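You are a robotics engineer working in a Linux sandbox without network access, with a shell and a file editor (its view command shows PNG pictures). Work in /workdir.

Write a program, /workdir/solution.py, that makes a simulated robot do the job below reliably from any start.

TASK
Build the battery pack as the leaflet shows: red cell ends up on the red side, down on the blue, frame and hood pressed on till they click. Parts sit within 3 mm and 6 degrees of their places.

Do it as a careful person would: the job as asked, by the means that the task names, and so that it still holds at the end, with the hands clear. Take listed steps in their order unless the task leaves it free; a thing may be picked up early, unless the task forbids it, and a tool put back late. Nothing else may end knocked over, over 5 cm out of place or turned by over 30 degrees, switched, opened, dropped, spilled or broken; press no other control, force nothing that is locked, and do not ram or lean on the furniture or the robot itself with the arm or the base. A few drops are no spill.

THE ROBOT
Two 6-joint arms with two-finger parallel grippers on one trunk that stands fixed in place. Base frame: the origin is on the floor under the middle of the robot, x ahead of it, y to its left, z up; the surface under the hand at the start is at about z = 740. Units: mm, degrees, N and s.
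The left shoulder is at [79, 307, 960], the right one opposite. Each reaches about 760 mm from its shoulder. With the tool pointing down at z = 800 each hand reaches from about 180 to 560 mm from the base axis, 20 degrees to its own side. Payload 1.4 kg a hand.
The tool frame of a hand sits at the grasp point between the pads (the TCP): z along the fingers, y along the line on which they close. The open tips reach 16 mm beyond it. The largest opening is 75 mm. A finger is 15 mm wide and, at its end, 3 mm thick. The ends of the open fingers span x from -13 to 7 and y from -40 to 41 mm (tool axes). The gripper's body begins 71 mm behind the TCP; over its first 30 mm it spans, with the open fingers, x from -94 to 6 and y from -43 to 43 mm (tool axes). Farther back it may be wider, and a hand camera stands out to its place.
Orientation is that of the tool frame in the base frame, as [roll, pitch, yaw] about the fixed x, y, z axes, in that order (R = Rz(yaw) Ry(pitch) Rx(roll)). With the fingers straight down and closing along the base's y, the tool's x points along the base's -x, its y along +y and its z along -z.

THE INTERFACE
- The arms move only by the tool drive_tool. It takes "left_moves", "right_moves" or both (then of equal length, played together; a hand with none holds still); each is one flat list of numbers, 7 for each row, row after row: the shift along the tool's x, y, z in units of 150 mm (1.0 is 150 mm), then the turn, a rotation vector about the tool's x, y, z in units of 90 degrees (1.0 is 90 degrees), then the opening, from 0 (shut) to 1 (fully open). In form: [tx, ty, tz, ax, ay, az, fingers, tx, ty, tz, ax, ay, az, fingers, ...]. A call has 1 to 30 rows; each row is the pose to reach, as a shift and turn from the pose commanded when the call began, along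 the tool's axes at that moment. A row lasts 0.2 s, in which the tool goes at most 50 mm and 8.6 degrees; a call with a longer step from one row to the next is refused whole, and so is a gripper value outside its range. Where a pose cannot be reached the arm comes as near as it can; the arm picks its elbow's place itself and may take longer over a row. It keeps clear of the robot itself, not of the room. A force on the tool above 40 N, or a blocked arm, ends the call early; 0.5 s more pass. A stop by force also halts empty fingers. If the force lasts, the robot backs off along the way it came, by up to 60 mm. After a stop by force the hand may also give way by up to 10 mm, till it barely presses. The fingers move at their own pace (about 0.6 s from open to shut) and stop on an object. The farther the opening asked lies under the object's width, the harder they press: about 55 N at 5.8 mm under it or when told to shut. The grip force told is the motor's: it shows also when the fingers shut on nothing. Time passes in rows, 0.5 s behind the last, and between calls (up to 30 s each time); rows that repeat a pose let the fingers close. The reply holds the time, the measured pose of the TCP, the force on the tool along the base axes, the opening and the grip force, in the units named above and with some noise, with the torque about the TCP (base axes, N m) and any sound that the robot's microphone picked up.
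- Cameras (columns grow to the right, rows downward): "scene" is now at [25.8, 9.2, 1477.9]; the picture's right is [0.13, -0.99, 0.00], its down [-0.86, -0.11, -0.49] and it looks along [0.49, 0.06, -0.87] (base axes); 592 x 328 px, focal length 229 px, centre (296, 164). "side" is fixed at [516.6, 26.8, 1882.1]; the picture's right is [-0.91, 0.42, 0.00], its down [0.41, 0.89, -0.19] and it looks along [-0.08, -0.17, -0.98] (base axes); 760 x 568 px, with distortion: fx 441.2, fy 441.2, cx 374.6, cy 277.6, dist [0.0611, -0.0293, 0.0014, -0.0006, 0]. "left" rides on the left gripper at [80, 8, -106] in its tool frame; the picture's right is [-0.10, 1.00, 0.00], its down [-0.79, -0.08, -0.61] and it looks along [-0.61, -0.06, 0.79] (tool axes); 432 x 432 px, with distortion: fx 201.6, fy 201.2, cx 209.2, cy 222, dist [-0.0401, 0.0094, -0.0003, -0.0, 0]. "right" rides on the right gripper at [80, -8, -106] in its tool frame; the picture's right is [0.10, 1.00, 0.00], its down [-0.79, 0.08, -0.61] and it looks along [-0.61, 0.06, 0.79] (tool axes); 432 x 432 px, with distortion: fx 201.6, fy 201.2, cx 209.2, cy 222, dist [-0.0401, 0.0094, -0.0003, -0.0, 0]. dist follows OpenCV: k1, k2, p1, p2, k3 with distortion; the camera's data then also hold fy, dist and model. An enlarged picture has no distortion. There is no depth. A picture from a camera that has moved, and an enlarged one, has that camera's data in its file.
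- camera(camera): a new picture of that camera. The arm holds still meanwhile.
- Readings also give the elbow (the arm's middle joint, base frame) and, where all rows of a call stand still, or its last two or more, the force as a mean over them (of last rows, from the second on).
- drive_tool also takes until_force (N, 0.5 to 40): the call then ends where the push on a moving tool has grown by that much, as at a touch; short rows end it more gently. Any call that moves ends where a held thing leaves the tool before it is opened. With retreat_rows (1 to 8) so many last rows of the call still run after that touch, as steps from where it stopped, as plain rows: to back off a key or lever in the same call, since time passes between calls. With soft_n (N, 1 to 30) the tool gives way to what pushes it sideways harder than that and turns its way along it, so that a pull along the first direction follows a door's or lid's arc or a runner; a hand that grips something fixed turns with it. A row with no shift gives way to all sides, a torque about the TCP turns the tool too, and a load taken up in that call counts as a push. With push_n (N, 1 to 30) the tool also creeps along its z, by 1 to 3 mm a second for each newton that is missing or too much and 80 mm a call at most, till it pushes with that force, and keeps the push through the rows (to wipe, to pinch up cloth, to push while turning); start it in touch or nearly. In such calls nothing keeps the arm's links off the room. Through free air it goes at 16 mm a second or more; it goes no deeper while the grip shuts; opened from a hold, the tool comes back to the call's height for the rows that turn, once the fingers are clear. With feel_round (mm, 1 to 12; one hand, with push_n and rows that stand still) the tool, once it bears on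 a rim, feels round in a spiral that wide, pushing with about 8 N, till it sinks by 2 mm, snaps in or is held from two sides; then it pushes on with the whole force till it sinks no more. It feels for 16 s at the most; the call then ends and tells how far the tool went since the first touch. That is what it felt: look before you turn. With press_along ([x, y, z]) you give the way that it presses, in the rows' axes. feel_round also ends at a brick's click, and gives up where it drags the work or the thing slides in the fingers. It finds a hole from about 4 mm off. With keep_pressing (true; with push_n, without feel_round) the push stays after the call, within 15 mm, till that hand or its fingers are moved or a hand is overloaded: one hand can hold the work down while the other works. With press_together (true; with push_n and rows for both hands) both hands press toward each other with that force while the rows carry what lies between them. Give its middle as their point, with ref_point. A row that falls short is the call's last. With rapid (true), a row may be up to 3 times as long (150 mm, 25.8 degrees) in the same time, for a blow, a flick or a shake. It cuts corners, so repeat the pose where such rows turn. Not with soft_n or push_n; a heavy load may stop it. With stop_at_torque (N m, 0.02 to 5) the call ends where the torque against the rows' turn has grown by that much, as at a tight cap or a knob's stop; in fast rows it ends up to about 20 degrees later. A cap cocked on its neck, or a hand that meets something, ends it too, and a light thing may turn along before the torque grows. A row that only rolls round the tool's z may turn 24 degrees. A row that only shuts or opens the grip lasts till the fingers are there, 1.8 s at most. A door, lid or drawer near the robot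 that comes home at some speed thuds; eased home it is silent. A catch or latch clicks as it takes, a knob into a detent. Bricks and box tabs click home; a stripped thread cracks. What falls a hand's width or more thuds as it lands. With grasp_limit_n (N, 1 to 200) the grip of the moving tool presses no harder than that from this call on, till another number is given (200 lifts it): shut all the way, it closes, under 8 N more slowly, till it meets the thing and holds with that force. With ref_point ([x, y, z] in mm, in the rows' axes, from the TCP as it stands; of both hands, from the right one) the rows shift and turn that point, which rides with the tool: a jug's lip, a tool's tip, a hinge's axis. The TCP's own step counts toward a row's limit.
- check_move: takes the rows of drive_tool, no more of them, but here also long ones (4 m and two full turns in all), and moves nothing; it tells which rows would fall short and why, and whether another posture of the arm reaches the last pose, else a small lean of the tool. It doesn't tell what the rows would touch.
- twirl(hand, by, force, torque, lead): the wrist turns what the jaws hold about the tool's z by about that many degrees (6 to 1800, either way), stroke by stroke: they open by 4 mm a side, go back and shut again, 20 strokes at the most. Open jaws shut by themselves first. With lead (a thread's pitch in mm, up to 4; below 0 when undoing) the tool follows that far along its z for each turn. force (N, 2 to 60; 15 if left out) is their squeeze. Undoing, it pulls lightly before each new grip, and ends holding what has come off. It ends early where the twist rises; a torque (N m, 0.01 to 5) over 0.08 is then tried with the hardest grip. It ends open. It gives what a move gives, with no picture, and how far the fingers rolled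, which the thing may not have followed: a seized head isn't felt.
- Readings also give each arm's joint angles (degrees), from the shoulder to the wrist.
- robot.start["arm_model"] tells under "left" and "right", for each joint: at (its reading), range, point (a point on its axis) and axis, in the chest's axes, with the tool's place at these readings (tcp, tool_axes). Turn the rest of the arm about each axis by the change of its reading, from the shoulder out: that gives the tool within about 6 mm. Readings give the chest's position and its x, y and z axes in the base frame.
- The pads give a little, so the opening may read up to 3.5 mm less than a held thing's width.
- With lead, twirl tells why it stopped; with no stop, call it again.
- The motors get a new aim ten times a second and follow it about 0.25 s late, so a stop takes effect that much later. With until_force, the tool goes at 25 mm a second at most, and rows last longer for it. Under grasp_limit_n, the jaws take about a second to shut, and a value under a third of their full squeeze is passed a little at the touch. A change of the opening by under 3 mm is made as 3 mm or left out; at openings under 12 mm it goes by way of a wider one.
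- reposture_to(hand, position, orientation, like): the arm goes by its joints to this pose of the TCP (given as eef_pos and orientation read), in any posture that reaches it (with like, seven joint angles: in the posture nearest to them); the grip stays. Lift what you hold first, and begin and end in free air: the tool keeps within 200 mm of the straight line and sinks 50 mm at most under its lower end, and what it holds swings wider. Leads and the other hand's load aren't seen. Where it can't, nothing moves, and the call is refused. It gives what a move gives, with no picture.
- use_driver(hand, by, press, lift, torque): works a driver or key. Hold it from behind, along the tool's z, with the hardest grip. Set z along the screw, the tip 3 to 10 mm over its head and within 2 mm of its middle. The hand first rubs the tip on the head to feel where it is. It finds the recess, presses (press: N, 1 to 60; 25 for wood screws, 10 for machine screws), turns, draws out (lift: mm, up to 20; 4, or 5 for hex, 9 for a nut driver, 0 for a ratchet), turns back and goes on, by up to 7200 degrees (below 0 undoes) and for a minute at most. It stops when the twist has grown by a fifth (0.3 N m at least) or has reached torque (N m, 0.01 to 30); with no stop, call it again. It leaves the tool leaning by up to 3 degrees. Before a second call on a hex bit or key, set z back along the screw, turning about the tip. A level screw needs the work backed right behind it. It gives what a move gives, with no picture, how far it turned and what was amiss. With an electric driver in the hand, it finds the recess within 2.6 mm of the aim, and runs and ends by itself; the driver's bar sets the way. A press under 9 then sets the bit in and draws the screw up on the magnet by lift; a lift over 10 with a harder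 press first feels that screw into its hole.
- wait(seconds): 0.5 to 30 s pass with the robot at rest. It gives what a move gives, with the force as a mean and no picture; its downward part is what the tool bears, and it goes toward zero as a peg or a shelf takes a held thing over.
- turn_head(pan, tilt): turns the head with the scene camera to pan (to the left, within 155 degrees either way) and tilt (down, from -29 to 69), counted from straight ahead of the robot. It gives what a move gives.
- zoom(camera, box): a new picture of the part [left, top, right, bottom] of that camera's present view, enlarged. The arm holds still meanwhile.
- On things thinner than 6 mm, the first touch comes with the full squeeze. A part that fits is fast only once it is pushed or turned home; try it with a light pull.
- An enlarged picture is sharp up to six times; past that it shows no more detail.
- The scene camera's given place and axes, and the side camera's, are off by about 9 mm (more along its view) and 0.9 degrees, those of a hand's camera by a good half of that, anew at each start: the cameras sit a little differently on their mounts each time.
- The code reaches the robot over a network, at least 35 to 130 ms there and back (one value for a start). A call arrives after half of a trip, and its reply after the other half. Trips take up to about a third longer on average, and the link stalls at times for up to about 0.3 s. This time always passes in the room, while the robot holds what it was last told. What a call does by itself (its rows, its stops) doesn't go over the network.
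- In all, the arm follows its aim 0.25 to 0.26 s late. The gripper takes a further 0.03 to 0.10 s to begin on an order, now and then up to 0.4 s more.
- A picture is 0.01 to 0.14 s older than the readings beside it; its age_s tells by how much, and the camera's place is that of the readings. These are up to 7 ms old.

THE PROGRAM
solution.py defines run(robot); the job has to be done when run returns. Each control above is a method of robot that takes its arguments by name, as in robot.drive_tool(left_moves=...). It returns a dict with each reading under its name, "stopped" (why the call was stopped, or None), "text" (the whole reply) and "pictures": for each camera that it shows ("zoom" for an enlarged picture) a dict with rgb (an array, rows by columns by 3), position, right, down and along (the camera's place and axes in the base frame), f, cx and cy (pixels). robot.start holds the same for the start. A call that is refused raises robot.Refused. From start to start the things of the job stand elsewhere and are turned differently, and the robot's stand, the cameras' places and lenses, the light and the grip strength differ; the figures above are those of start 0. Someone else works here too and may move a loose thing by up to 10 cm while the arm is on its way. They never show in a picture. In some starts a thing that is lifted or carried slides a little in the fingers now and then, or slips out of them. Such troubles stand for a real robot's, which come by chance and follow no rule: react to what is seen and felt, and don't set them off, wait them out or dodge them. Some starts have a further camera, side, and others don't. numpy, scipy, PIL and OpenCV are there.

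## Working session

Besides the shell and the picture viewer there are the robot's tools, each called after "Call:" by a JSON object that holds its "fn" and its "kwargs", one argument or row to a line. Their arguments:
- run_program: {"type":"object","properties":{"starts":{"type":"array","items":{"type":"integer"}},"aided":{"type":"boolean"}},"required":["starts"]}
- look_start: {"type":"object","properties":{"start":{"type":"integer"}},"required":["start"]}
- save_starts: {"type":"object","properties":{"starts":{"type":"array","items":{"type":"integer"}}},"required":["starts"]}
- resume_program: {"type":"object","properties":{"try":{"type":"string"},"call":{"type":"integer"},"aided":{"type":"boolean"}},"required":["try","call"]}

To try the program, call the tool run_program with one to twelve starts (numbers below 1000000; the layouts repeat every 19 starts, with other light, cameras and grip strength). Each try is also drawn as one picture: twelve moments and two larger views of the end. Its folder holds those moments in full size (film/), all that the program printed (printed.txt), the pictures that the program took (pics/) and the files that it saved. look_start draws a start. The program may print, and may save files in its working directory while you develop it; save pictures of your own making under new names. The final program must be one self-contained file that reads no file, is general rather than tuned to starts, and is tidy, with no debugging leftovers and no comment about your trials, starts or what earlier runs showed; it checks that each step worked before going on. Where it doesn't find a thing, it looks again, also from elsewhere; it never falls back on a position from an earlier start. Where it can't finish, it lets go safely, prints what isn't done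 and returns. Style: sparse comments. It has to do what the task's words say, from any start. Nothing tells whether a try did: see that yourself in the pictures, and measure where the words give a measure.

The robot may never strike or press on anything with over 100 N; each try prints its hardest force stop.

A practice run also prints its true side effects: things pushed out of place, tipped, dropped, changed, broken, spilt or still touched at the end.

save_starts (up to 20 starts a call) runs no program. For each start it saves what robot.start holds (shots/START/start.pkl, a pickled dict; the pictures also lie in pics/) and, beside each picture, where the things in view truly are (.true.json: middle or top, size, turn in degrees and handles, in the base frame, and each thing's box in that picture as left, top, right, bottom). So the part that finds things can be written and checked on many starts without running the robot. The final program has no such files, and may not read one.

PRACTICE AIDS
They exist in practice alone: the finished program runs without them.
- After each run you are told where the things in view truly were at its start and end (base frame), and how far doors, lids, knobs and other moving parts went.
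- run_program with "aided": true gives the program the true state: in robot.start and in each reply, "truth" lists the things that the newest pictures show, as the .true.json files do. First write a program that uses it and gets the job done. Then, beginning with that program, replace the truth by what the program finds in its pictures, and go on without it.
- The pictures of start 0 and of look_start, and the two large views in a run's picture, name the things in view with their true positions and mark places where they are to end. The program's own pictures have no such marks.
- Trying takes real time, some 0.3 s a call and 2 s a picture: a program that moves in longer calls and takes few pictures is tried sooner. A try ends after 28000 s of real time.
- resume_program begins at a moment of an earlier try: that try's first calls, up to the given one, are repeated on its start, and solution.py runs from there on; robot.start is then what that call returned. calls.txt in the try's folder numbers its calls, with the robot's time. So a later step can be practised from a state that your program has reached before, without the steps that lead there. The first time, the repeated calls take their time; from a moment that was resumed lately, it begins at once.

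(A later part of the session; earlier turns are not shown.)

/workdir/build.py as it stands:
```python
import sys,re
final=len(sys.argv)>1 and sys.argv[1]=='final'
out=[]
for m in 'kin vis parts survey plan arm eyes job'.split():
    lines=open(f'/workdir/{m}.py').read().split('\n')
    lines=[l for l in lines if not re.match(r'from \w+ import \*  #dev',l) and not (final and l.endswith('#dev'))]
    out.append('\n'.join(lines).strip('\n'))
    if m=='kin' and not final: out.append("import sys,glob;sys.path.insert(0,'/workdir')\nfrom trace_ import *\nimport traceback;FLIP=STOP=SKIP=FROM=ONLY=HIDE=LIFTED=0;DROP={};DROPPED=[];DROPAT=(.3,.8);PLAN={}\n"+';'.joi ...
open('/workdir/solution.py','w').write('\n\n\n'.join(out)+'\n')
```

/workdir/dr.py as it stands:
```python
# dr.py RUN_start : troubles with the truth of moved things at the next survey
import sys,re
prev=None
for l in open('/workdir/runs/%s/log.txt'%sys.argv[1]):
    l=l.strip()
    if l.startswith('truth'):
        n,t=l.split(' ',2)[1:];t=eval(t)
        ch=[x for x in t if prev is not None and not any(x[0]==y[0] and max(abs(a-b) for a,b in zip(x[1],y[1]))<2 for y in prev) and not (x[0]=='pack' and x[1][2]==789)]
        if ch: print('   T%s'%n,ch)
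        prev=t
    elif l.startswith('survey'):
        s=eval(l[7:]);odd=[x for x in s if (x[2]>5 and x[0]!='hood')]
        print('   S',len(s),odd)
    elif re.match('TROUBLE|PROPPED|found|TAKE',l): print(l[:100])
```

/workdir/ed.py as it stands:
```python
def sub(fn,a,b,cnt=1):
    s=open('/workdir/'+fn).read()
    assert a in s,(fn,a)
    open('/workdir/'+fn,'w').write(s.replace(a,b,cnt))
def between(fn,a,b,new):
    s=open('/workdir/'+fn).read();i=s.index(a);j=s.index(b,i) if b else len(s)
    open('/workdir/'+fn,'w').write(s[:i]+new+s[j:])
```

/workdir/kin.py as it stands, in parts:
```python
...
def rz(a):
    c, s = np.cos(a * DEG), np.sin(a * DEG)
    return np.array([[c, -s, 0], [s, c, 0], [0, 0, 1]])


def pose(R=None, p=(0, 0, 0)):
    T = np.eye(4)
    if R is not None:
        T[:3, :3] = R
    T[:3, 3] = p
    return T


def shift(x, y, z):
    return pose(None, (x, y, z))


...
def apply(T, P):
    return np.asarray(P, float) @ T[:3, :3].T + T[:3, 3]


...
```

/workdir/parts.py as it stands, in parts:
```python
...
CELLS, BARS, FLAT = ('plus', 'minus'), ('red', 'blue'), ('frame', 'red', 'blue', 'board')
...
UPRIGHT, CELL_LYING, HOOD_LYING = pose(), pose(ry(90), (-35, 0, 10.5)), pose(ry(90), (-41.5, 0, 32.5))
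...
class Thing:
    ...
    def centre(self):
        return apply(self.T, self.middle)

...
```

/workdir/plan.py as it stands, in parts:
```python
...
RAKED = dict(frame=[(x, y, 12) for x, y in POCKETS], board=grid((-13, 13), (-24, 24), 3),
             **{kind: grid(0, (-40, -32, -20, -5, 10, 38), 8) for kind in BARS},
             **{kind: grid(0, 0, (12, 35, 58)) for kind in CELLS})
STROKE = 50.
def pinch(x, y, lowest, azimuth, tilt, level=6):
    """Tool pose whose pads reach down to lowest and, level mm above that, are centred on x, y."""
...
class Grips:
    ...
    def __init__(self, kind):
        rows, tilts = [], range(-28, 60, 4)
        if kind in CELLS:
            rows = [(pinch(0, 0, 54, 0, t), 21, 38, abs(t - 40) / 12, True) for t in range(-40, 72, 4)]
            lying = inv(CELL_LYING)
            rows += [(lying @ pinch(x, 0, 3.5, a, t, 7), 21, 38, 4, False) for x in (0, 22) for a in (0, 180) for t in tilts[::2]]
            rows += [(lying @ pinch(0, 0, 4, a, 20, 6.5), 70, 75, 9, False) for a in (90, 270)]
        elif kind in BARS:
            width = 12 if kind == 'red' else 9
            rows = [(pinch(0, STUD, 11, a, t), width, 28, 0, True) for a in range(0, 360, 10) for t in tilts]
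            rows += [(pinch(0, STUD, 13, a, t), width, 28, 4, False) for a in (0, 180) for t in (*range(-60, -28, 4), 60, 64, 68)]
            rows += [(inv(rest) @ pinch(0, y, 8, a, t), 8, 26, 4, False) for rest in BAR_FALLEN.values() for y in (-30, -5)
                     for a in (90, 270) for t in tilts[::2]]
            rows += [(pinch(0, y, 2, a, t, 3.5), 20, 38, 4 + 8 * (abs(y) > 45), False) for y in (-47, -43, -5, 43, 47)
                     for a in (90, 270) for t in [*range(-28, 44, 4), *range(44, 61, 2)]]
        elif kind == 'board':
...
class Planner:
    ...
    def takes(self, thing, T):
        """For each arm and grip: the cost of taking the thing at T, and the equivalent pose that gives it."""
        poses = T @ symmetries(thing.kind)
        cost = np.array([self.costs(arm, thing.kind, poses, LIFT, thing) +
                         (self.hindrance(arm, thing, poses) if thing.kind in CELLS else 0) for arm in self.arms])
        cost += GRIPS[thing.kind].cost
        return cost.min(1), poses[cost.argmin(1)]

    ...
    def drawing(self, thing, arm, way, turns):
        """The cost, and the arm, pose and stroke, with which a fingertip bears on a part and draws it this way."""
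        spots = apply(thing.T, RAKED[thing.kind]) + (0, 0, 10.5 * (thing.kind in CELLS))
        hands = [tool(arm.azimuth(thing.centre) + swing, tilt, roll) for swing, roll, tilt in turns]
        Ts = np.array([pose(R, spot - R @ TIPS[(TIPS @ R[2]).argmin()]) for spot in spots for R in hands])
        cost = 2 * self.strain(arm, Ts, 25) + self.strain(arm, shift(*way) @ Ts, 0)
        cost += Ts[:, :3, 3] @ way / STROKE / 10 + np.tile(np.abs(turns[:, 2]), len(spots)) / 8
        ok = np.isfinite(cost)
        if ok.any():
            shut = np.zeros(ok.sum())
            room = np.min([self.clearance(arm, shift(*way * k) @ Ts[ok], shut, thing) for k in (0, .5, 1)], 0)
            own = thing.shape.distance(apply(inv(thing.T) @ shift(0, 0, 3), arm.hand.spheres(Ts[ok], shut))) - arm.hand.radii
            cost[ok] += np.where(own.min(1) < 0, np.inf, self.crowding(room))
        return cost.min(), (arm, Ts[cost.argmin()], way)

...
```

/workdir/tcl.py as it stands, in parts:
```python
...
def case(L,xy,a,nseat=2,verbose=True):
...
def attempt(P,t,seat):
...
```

View /tmp/a.png

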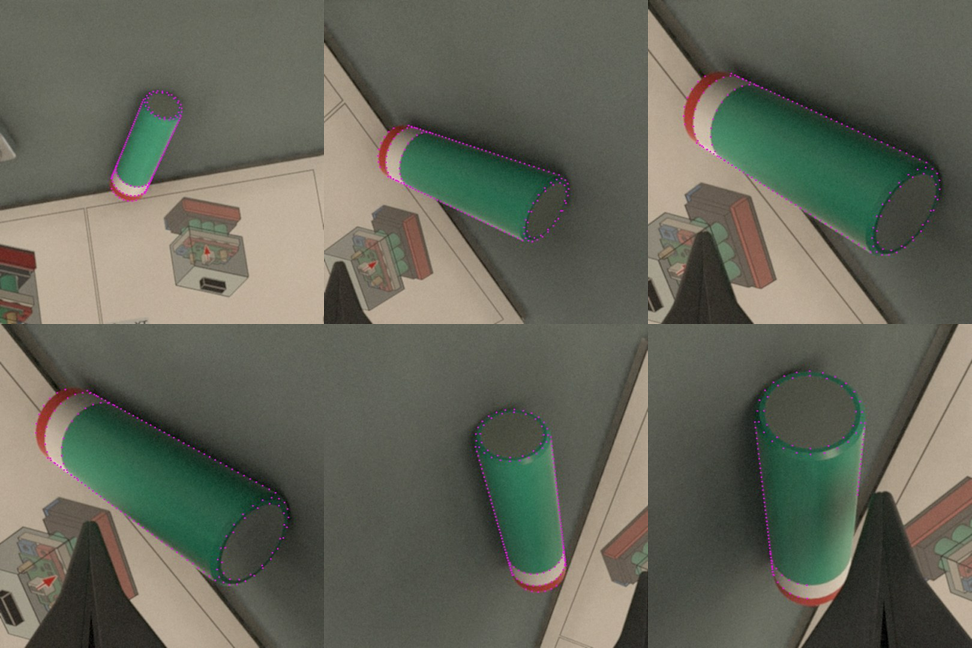

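```bash
cd /workdir; sed -n 1,230p parts.py | grep -n -A14 -E "^def symmetries|^CELL_LYING|^def askew|^def spread_out"; cat syn.py | head -40
```

```text
190:def symmetries(kind):
191-    return np.array([pose(rz(a)) for a in range(0, 360, 10 if kind in CELLS else 180 if kind in ('frame', 'hood') else 360)])
192-
193-
194-def underside(kind, T):
195-    """Height of a part's lowest point at this pose."""
196-    shape = SHAPES[kind]
197-    points = [grid(*box.T) for box in shape.boxes] + [circle(x, y, r, zs) for x, y, r, *zs in shape.rods]
198-    return apply(T, np.vstack(points))[:, 2].min()
199-
200-
201:def askew(kind, T):
202-    """Whether a part at this pose rests on none of its sides."""
203-    up = np.abs(T[2, :3])
204-    return max(norm(up[:2]) * (kind in CELLS), *up) < np.cos(7 * DEG)
205-
206-
207-def propped_up(kind):
208-    """Ways to lie with one side or corner raised on something."""
209-    turns = [twist(np.r_[0, 0, 0, rz(a) @ (angle, 0, 0)]) @ LOWEST[kind] for angle in (15, 32) for a in range(0, 360, 45)]
210-    return [shift(0, 0, -underside(kind, T)) @ T for T in turns if askew(kind, T)]
211-
212-
213-class Thing:
214-    def __init__(self, kind, T, shape=None):
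215-        self.kind, self.T, self.shape = kind, T, shape or SHAPES[kind]
from tp import *
import collections
D=collections.defaultdict(list)
for s in range(19):
    for t in truth(s):
        if t.kind!='base': D[t.kind].append(t.centre[:2]-BASES[s])
POOL=dict(plus=D['plus'],holder=D['holder'],hood=D['hood']+D['red'][:8],**{k:D['red']+D['blue']+D['board']+D['frame'] for k in FLAT})
POOL['red']=POOL['blue']=POOL['red']+D['hood']
def synth(seed):
    rng=np.random.default_rng(seed);s=int(rng.integers(19));P=world(s);b=P.base.T[:2,3];P.loose=[]
    for kind in ['holder','hood','frame','red','blue','board','plus','plus','plus']:
        for _ in range(2000):
            xy=b+POOL[kind][rng.integers(len(POOL[kind]))]+rng.normal(0,35,2);yaw=rng.uniform(-25,25) if kind=='holder' else rng.uniform(0,360)
            t=Thing(kind,pose(rz(yaw),(*xy,740))@(HOOD_LYING if kind=='hood' else np.eye(4)))
            r=min(norm(xy-(60,300)),norm(xy-(60,-300)))
            if r>(730 if kind in('hood','red','blue','plus') else 620) or xy[0]<220: continue
            lo,hi=t.shape.bounds();pts=apply(t.T,grid(*[np.linspace(a,c,7) for a,c in zip(lo,hi)]))
            if min(o.shape.distance(apply(inv(o.T),pts)).min() for o in [P.base]+P.walls+P.loose)>22 and P.on_bench(pts): break
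        P.loose.append(t)
        if kind=='holder': P.loose+=[Thing('minus',t.T@shift(x,y,4)) for x,y in((25,-50),(-25,0),(25,50))]
    for t in P.loose: t.rough=None
    return P,s
def pushed(t,arm,T,way):
    T0=t.T.copy();pts=apply(t.T,t.shape.filling());c2=np.ptp(t.shape.bounds(),axis=0);c2=(c2[np.abs(t.T[2,:3])<.8]**2).sum()/12;u=way/norm(way)
    for d in np.arange(0,norm(way),1.):
        S=arm.hand.spheres((shift(*u*d)@T)[None],[0.])[0]
        for _ in range(3):
            g=t.shape.distance(apply(inv(T0),S))-arm.hand.radii
            if g.min()>0: break
            c=apply(T0,t.middle);r=(S[g.argmin()]-c)*(1,1,0);v=(c2*u+(r@u)*r)/(c2+r@r);w=np.cross(r,u)[2]/(c2+r@r)
            T0=shift(*c+v*.6)@pose(rz(w*.6/DEG))@shift(*-c)@T0
    return T0
def solve(P):
    out=[];ok=True
    for kind,seat in SEATS:
        txt=''
        for k in range(6):
            c=[t for t in P.loose if t.kind==kind]
            for depth,P.daring in ((0,0),(2,0),(2,3.5)):
                hops=[(P.plan(t,seat,depth),t) for t in c];hops=[h for h in hops if h[0]]
```

```bash
cd /workdir; cat > cov.py <<'E'
# coverage of lying cells: farthest centre radius with a grip, by skew from radial
from tcl import *
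import plan
P,t,seat=case(8,(700,300),0,5)
P.walls=[];P.loose=[t]
def reachable(r,skew):
    t.T=pose(rz(skew),(60+r,300,740))@CELL_LYING
    t.T=shift(*(np.array([60+r,300])-t.centre[:2]),0)@t.T
    P.daring=3.5
    return np.isfinite(P.takes(t,t.T)[0][0]).any()
print('axis',(CELL_LYING[:3,2]).round(2))
for skew in range(0,181,10):
    ok=[r for r in range(500,790,5) if reachable(r,skew)]
    print(skew,max(ok) if ok else None,flush=True)
E
time python3 cov.py; grep -n "CELL_LYING" parts.py
```

```text
axis [1. 0. 0.]
0 700
10 705
20 700
30 695
40 680
50 665
60 675
70 685
80 695
90 695
100 695
110 685
120 675
130 675
140 695
150 715
160 720
170 725
180 720
184:UPRIGHT, CELL_LYING, HOOD_LYING = pose(), pose(ry(90), (-35, 0, 10.5)), pose(ry(90), (-41.5, 0, 32.5))
187:LOWEST = {kind: CELL_LYING if kind in CELLS else HOOD_LYING if kind == 'hood' else UPRIGHT for kind in NAMES}
real	0m6.602s
user	0m6.564s
sys	0m0.111s
```

```bash
cd /workdir; python3 - <<'E'
from ed import *
sub('plan.py',"""            rows += [(lying @ pinch(0, 0, 4, a, 20, 6.5), 70, 75, 9, False) for a in (90, 270)]
""","""            rows += [(lying @ pinch(x, 0, 6, a + skew, t, 4.5), 22, 40, 12 + abs(skew) / 3, False) for x, a in ((-27, 0), (27, 180))
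                     for skew in (-14, 0, 14) for t in (50, 54, 56, 58)]
            rows += [(lying @ pinch(0, 0, 4, a, 20, 6.5), 70, 75, 9, False) for a in (90, 270)]
""")
E
python3 cov.py | tr '\n' ';'
```

```text
axis [1. 0. 0.];0 740;10 740;20 735;30 730;40 720;50 705;60 685;70 685;80 695;90 695;100 695;110 685;120 685;130 705;140 720;150 730;160 740;170 740;180 740;
```

```bash
cd /workdir; awk '$0 ~ /40[0-9]\.[0-9]|41[0-9]\.[0-9]/' runs/068_start255/calls.txt | cut -c1-120 | head -20; ls -d runs/05[012]*; for d in runs/05[012]*; do echo $d; head -3 $d/calls.txt | cut -c1-150; python3 dr.py $(basename $d) | cut -c1-130 | head -24; done
```

```text
229 401.1 s drive_tool
230 404.9 s drive_tool
231 405.0 s zoom
232 407.6 s drive_tool
233 409.2 s drive_tool
234 412.2 s drive_tool
235 413.0 s reposture_to
236 419.6 s drive_tool
683 1416.3 s drive_tool
684 1418.9 s drive_tool
685 1419.0 s zoom
runs/050_start112
runs/051_start117
runs/052_start111
runs/050_start112
1 1.4 s reposture_to
2 3.4 s reposture_to
3 4.5 s turn_head
   S 10 [('minus', [712, 328, 757], 100)]
PROPPED
TAKE minus left rake q [ 3.76 67.31 65.05 -6.35 -0.85 44.38] [-10.8    5.6    9.63] [461.3]
   T1 [('pack', [722, 354, 750], 90, 6)]
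   S 10 [('minus', [724, 346, 751], 89)]
TAKE minus left rake q [ 3.05 67.63 64.43 -6.05 -0.84 44.39] [-12.16   1.34  10.04] [514.6]
   S 10 [('minus', [722, 345, 751], 89)]
TAKE minus left rake q [ 4.08 67.83 63.91 -5.74 -0.83 44.39] [-12.16   1.09   9.89] [569.5]
   T3 [('pack', [713, 353, 750], 90, 4)]
   S 10 [('minus', [707, 348, 758], 102)]
PROPPED
TAKE minus left rake q [ 3.4  64.57 70.54 -9.1  -0.86 44.37] [-10.86   5.25   9.18] [628.0]
   T4 [('pack', [704, 351, 750], 90, 1)]
   S 10 [('minus', [705, 349, 751], 89)]
TAKE minus left stage q [ 5.04 78.06 35.56 26.48  3.22  3.71] cost 37.67 [665.0]
TAKE minus left final q [-32.23  41.32 111.94  39.13 -18.33  55.09] cost 5.67 [727.5]
runs/051_start117
1 1.5 s reposture_to
2 3.3 s reposture_to
3 4.5 s turn_head
   S 9 []
found by hand plus [646.36  30.5  750.5 ] 90.00 (0.6155073633644127, np.float64(0.8884382427537636))
TAKE minus right rake q [27.51 69.32 62.57 -5.85 -2.74 58.01] [-12.53   0.78  59.92] [640.6]
   T3 [('pack', [645, 31, 750], 90, -36)]
   S 10 [('minus', [648, 29, 751], 90)]
TAKE minus right rake q [ 35.33  70.27  60.58  -4.73   4.26 -56.9 ] [-12.53  -1.93  58.74] [721.3]
   T4 [('pack', [637, 23, 750], 90, -35)]
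   S 9 []
found by hand plus [640.55  17.04 750.5 ] 90.00 (0.7030354660981418, np.float64(0.8884382427537636))
TAKE minus right rake q [ 34.31  67.71  63.92  -5.55   3.62 -42.37] [-12.16  -2.37  58.21] [864.7]
   T7 [('pack', [624, 11, 750], 90, -29)]
   S 9 []
found by hand plus [498.18 208.94 775.01] 0.07 (0.7673954870689771, np.float64(0.8136511723745685))
TAKE minus left stage q [   7.98   52.46   98.42   16.94   44.65 -107.02] cost 36.37 [984.7]
TROUBLE the left arm fell short [1013.2]
TROUBLE the left arm fell short [1016.4]
   S 10 [('minus', [617, 14, 751], 90)]
TAKE minus right rake q [ 27.18  63.08  73.63 -10.69  -1.83  43.67] [-12.16   1.12  60.1 ] [1067.0]
   S 10 [('minus', [627, 18, 751], 89)]
TAKE minus right rake q [ 27.19  63.    73.8  -10.77  -1.83  43.67] [-12.16   1.12  60.11] [1157.5]
   S 10 [('minus', [627, 17, 751], 89)]
TAKE minus right rake q [ 27.23  63.03  73.73 -10.74  -1.83  43.67] [-12.16   1.12  60.1 ] [1246.3]
   T18 [('pack', [611, 4, 750], 90, -30)]
   S 10 [('minus', [614, 9, 751], 89)]
runs/052_start111
1 1.4 s reposture_to
2 3.3 s reposture_to
3 4.6 s turn_head
   S 9 []
found by hand plus [173.8   48.76 750.58] 89.86 (0.8098337096948532, np.float64(0.9389814536357338))
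TAKE minus left rake q [-50.15  57.99  82.3   70.11  27.36   6.93] [-16.61   4.33  19.88] [688.1]
TROUBLE the left arm fell short [706.6]
   S 9 []
found by hand plus [173.94  48.9  750.59] 89.85 (0.817271341335254, np.float64(0.9411353270793373))
TAKE minus right rake q [ 45.2   43.71 114.4   16.75 -61.88 -24.17] [-12.72   1.79  12.51] [812.3]
   T6 [('pack', [181, 47, 750], 90, -160)]
   S 9 []
found by hand plus [179.51  50.79 750.57] 89.88 (0.814736342377635, np.float64(0.9512953881086249))
TAKE minus left rake q [-42.61  49.8   98.48  64.72  24.03 -92.09] [-15.48   8.51   7.34] [931.4]
   T9 [('pack', [183, 50, 750], 90, -161)]
   S 9 []
found by hand plus [182.96  54.24 754.86] 82.56 (0.7528796638691362, np.float64(0.941876277003513))
PROPPED
TAKE minus left rake q [-43.07  50.99  97.04  64.84  24.19 -92.37] [-15.44   8.6    7.37] [1063.5]
   T12 [('pack', [186, 52, 750], 90, -161)]
   S 9 []
found by hand plus [187.2   56.27 755.62] 81.09 (0.7420282807377909, np.float64(0.9512953881086249))
PROPPED
TAKE minus left rake q [-40.7   47.99 103.59  61.97  23.2  -90.72] [-10.44  14.24  30.31] [1202.8]
   S 9 []
found by hand plus [183.45  55.32 750.58] 89.87 (0.8191880744764608, np.float64(0.9512953881086249))
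TAKE minus left rake q [-42.15  50.54  96.87  65.43  24.25 -92.47] [-15.48   8.37   7.1 ] [1340.8]
```

```bash
cd /workdir; python3 - <<'E'
from ed import *
sub('plan.py',"""        spots = apply(thing.T, RAKED[thing.kind]) + (0, 0, 10.5 * (thing.kind in CELLS))
""","""        spots = apply(thing.T, RAKED[thing.kind]) + ((0, 0, 9.5) - way * 5 / STROKE) * (thing.kind in CELLS)
""")
E
cat > c255.py <<'E'
from tcl import *
for a in (-35,145,-60,-80): print(a,attempt(*case(255%19,(757,117),a,5)),flush=True)
E
time python3 c255.py; python3 build.py dev STOP=5 SKIP=5 LIFTED=1 "FROM='068_start255'"
```

```text
-35 Lw22(49) Lw21(6) 
145 Lw22(39) Rw21(4) 
-60 ~L[-17  75  57 -15  -2  59][728. 123.] Lw22(39) Lw21(6) 
-80 ~L[-17  77  53 -13  -2  59][732. 120.] ~L[-17  72  57  -3  -2  59][706. 122.] Lw70(29) Lw21(5) 
real	0m5.683s
user	0m5.746s
sys	0m0.090s
```

Call:
{"fn": "resume_program", "kwargs": {
  "try": "068_start255",
  "call": 233
}}

```text
start 255: the program ran to its end; ended at 635 s after 102 calls; force stops 0; side effects: none; picture: runs/069_start255/film.png
truly, at the start (base frame, mm): green pack cell middle [706.0, 105.0, 775.0], turned 11.0 degrees; green pack cell middle [619.0, 76.0, 775.0], turned -162.0 degrees; green pack cell middle [495.0, 59.0, 775.0], turned -165.0 degrees; green pack cell middle [572.0, 216.0, 779.0], turned -68.0 degrees; green pack cell middle [507.0, 243.0, 779.0], turned -68.0 degrees; green pack cell middle [535.0, 308.0, 779.0], turned -68.0 degrees; red bus bar middle [561.0, -386.0, 754.0], turned 90.0 degrees; blue bus bar middle [473.0, -495.0, 754.0], turned -119.0 degrees; green circuit board middle [429.0, -223.0, 749.0], turned 83.0 degrees; white spacer frame middle [511.0, -97.0, 749.0], turned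 -17.0 degrees; clear pack hood middle [675.0, -334.0, 773.0], turned -152.0 degrees; yellow cell holder middle [530.0, 253.0, 751.0], turned -68.0 degrees; pack base middle [680.0, -40.0, 781.0], turned -90.0 degrees; thing middle [621.0, 565.0, 778.0], turned -90.0 degrees
truly, at the end (base frame, mm): green pack cell middle [667.0, -14.0, 789.0], turned 7.0 degrees; green pack cell middle [667.0, -66.0, 789.0], turned -169.0 degrees; green pack cell middle [666.0, -40.0, 789.0], turned 175.0 degrees; green pack cell middle [693.0, -67.0, 789.0], turned -99.0 degrees; green pack cell middle [693.0, -40.0, 789.0], turned -100.0 degrees; green pack cell middle [692.0, -14.0, 789.0], turned -85.0 degrees; red bus bar middle [561.0, -386.0, 754.0], turned 90.0 degrees; blue bus bar middle [473.0, -495.0, 754.0], turned -119.0 degrees; green circuit board middle [429.0, -223.0, 749.0], turned 83.0 degrees; white spacer frame middle [511.0, -97.0, 749.0], turned -17.0 degrees; clear pack hood middle [675.0, -334.0, 773.0], turned -152.0 degrees
Not done: frame, blue bus bar, red bus bar, circuit board, hood
```

```bash
cd /workdir; ./lg 069_start255 | cut -c1-170 | grep -v "^ servo" | head -70
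```

```text
 distrust left [0. 0. 0. 0. 0. 0. 0. 0. 0.] False
 distrust right [0. 0. 0. 0. 0. 0. 0. 0. 0.] False
 truth 0 []
survey [('holder', [552, 263, 752], 0), ('hood', [696, -334, 773], 89), ('blue', [488, -494, 753], 0), ('board', [445, -221, 750], 0), ('frame', [530, -93, 749], 0), ('re
mount left [0.43 2.56 -2.72 0.17 0.21 0.15] 0.72
 see 2 l base q 0.69 moved [-25.66 -11.05 -0.11 0.12 0.55 -0.32]
 see 3 l base q 0.71 moved [3.57 3.91 0.94 0.37 -0.19 0.04]
 see 4 l base q 0.74 moved [-2.79 -3.42 3.4 -0.51 0.25 -0.27]
mount right [2.1 -1.32 4. 0.37 -0.18 -0.63] 0.71
 see 6 r base q 0.76 moved [-9.62 4.04 -3.53 -0.8 1.28 1.08]
 see 7 r base q 0.75 moved [0.33 -1.36 1.05 0.04 0.11 -0.07]
 see 8 r base q 0.74 moved [1.85 -1.49 -0.21 -0.03 -0.24 -0.15]
 see 9 l plus q 0.75 moved [4.24 -8.85 -3.38 -0.36 -0.01 -2.44]
TAKE plus left stage q [-10.1 82.59 32.71 14.55 24.49 31.09] cost 53.43 [518.3]
 see 10 l plus q 0.75 moved [-0.75 1.04 2.75 -1.27 -0.67 -0. ]
 see 11 l plus q 0.63 moved [-0.23 -4.1 3.03 -0.03 -0.25 0. ]
 see 12 l plus q 0.63 moved [0.62 0.09 -0.21 0.08 -0.02 0. ]
 see 13 l plus q 0.64 moved [-0.43 -0.98 0.52 -0.06 0.21 -0. ]
 gripped 19.50 22
 see 14 l plus q 0.43 moved [-0.45 2.51 -0.98 -0.16 0.25 0. ]
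 see 15 l plus q 0.53 moved [-0.39 2.77 1.96 2.27 -0.83 2.92]
 see 16 l plus q 0.62 moved [-0.41 2.85 1.46 0.07 -1.17 0. ]
 push 1 moved [-0.6 0.67 -0.21] clicks 0
 down [2.84 -1.54 -1.82 -0.36 -0.15 -0.26] 19.50
 see 17 l plus q 0.47 moved [2. -0.09 -8.11 16.12 -1.99 0.14]
TAKE plus right final q [32.59 63.57 64.89 50.5 -21.98 92.8 ] cost 6.67 [560.3]
 see 18 r plus q 0.82 moved [-1.26 -4.67 -8.81 14.19 -0.63 0.15]
 see 19 r plus q 0.78 moved [-0.36 2.25 -2.33 0.18 0.65 -0. ]
 see 20 r plus q 0.78 moved [-0.81 0.08 0. 0.12 0.83 0. ]
 see 21 r plus q 0.75 moved [0.56 -0.32 -0.11 0.09 0.67 -0. ]
 gripped 19.80 21
 see 22 r plus q 0.81 moved [-0.02 -0.21 -0.13 -0.09 0.83 0. ]
INSERT plus q [26.71 56.93 77.07 -23.17 6.01 2.4 ] [595.0]
 see 23 r base q 0.73 moved [0.11 -2.21 4.91 0.14 -0.11 -0.89]
 see 24 r plus q 0.76 moved [2.73 -0.08 -0.06 -0.32 -0.92 -0. ]
 see 25 r base q 0.71 moved [-0.08 0.02 1.05 0.01 0.1 -0.29]
 see 26 r plus q 0.76 moved [1.39 0.02 0.08 -0.23 -0.2 0. ]
 see 27 r base q 0.74 moved [-0.76 0.39 -0.8 0.03 -0.04 -0.09]
 see 28 r plus q 0.75 moved [0.34 -0.29 0.08 -0.36 0.98 -0. ]
 see 29 r base q 0.78 moved [-0.07 0.65 -0.04 0.1 0.12 0.09]
 see 30 r plus q 0.74 moved [0.37 0.01 -0.01 -0.02 0.31 0. ]
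 sunk -1.81
 see 31 r base q 0.70 moved [0.15 0.46 0.15 0.09 -0.25 -0.3 ]
 see 32 r plus q 0.71 moved [-0.93 -0.15 -0.22 -0.02 0.13 0. ]
 inserted [-0.61 -0.74 1.18 -0.1 0.36 -0.02] [-0.2 -0.9 -0.1]
 see 33 r base q 0.73 moved [-0.16 -0.05 0.48 -0.07 0.21 -0.04]
 seated 34 plus 0.73 [0.54 0.16 -0.1 -0.06 1.09 0. ]
END 5 [635.3] 177.29 ['VmHWM:\t 265864 kB\n']
```

```bash
cd /workdir; python3 build.py final; python3 lint.py; wc solution.py; cp solution.py old/final_070.py; mkdir -p old/v070; cp kin.py vis.py parts.py survey.py plan.py arm.py eyes.py job.py old/v070/
```

```text
attrs never read set()
944 132             rows += [(lying @ pinch(x, 0, 6, a + skew, t, 4.5), 22, 40, 12 + abs(skew) / 3, False) for x, a in ((-27, 0), (27, 180))
1774 132             if refine(view, thing.shape, seen @ pose(rz(180)), np.full(6, 2.), self.occluders(arm, view, thing))[1] > quality + .03:
dev words []
  2332  15592 117175 solution.py
```

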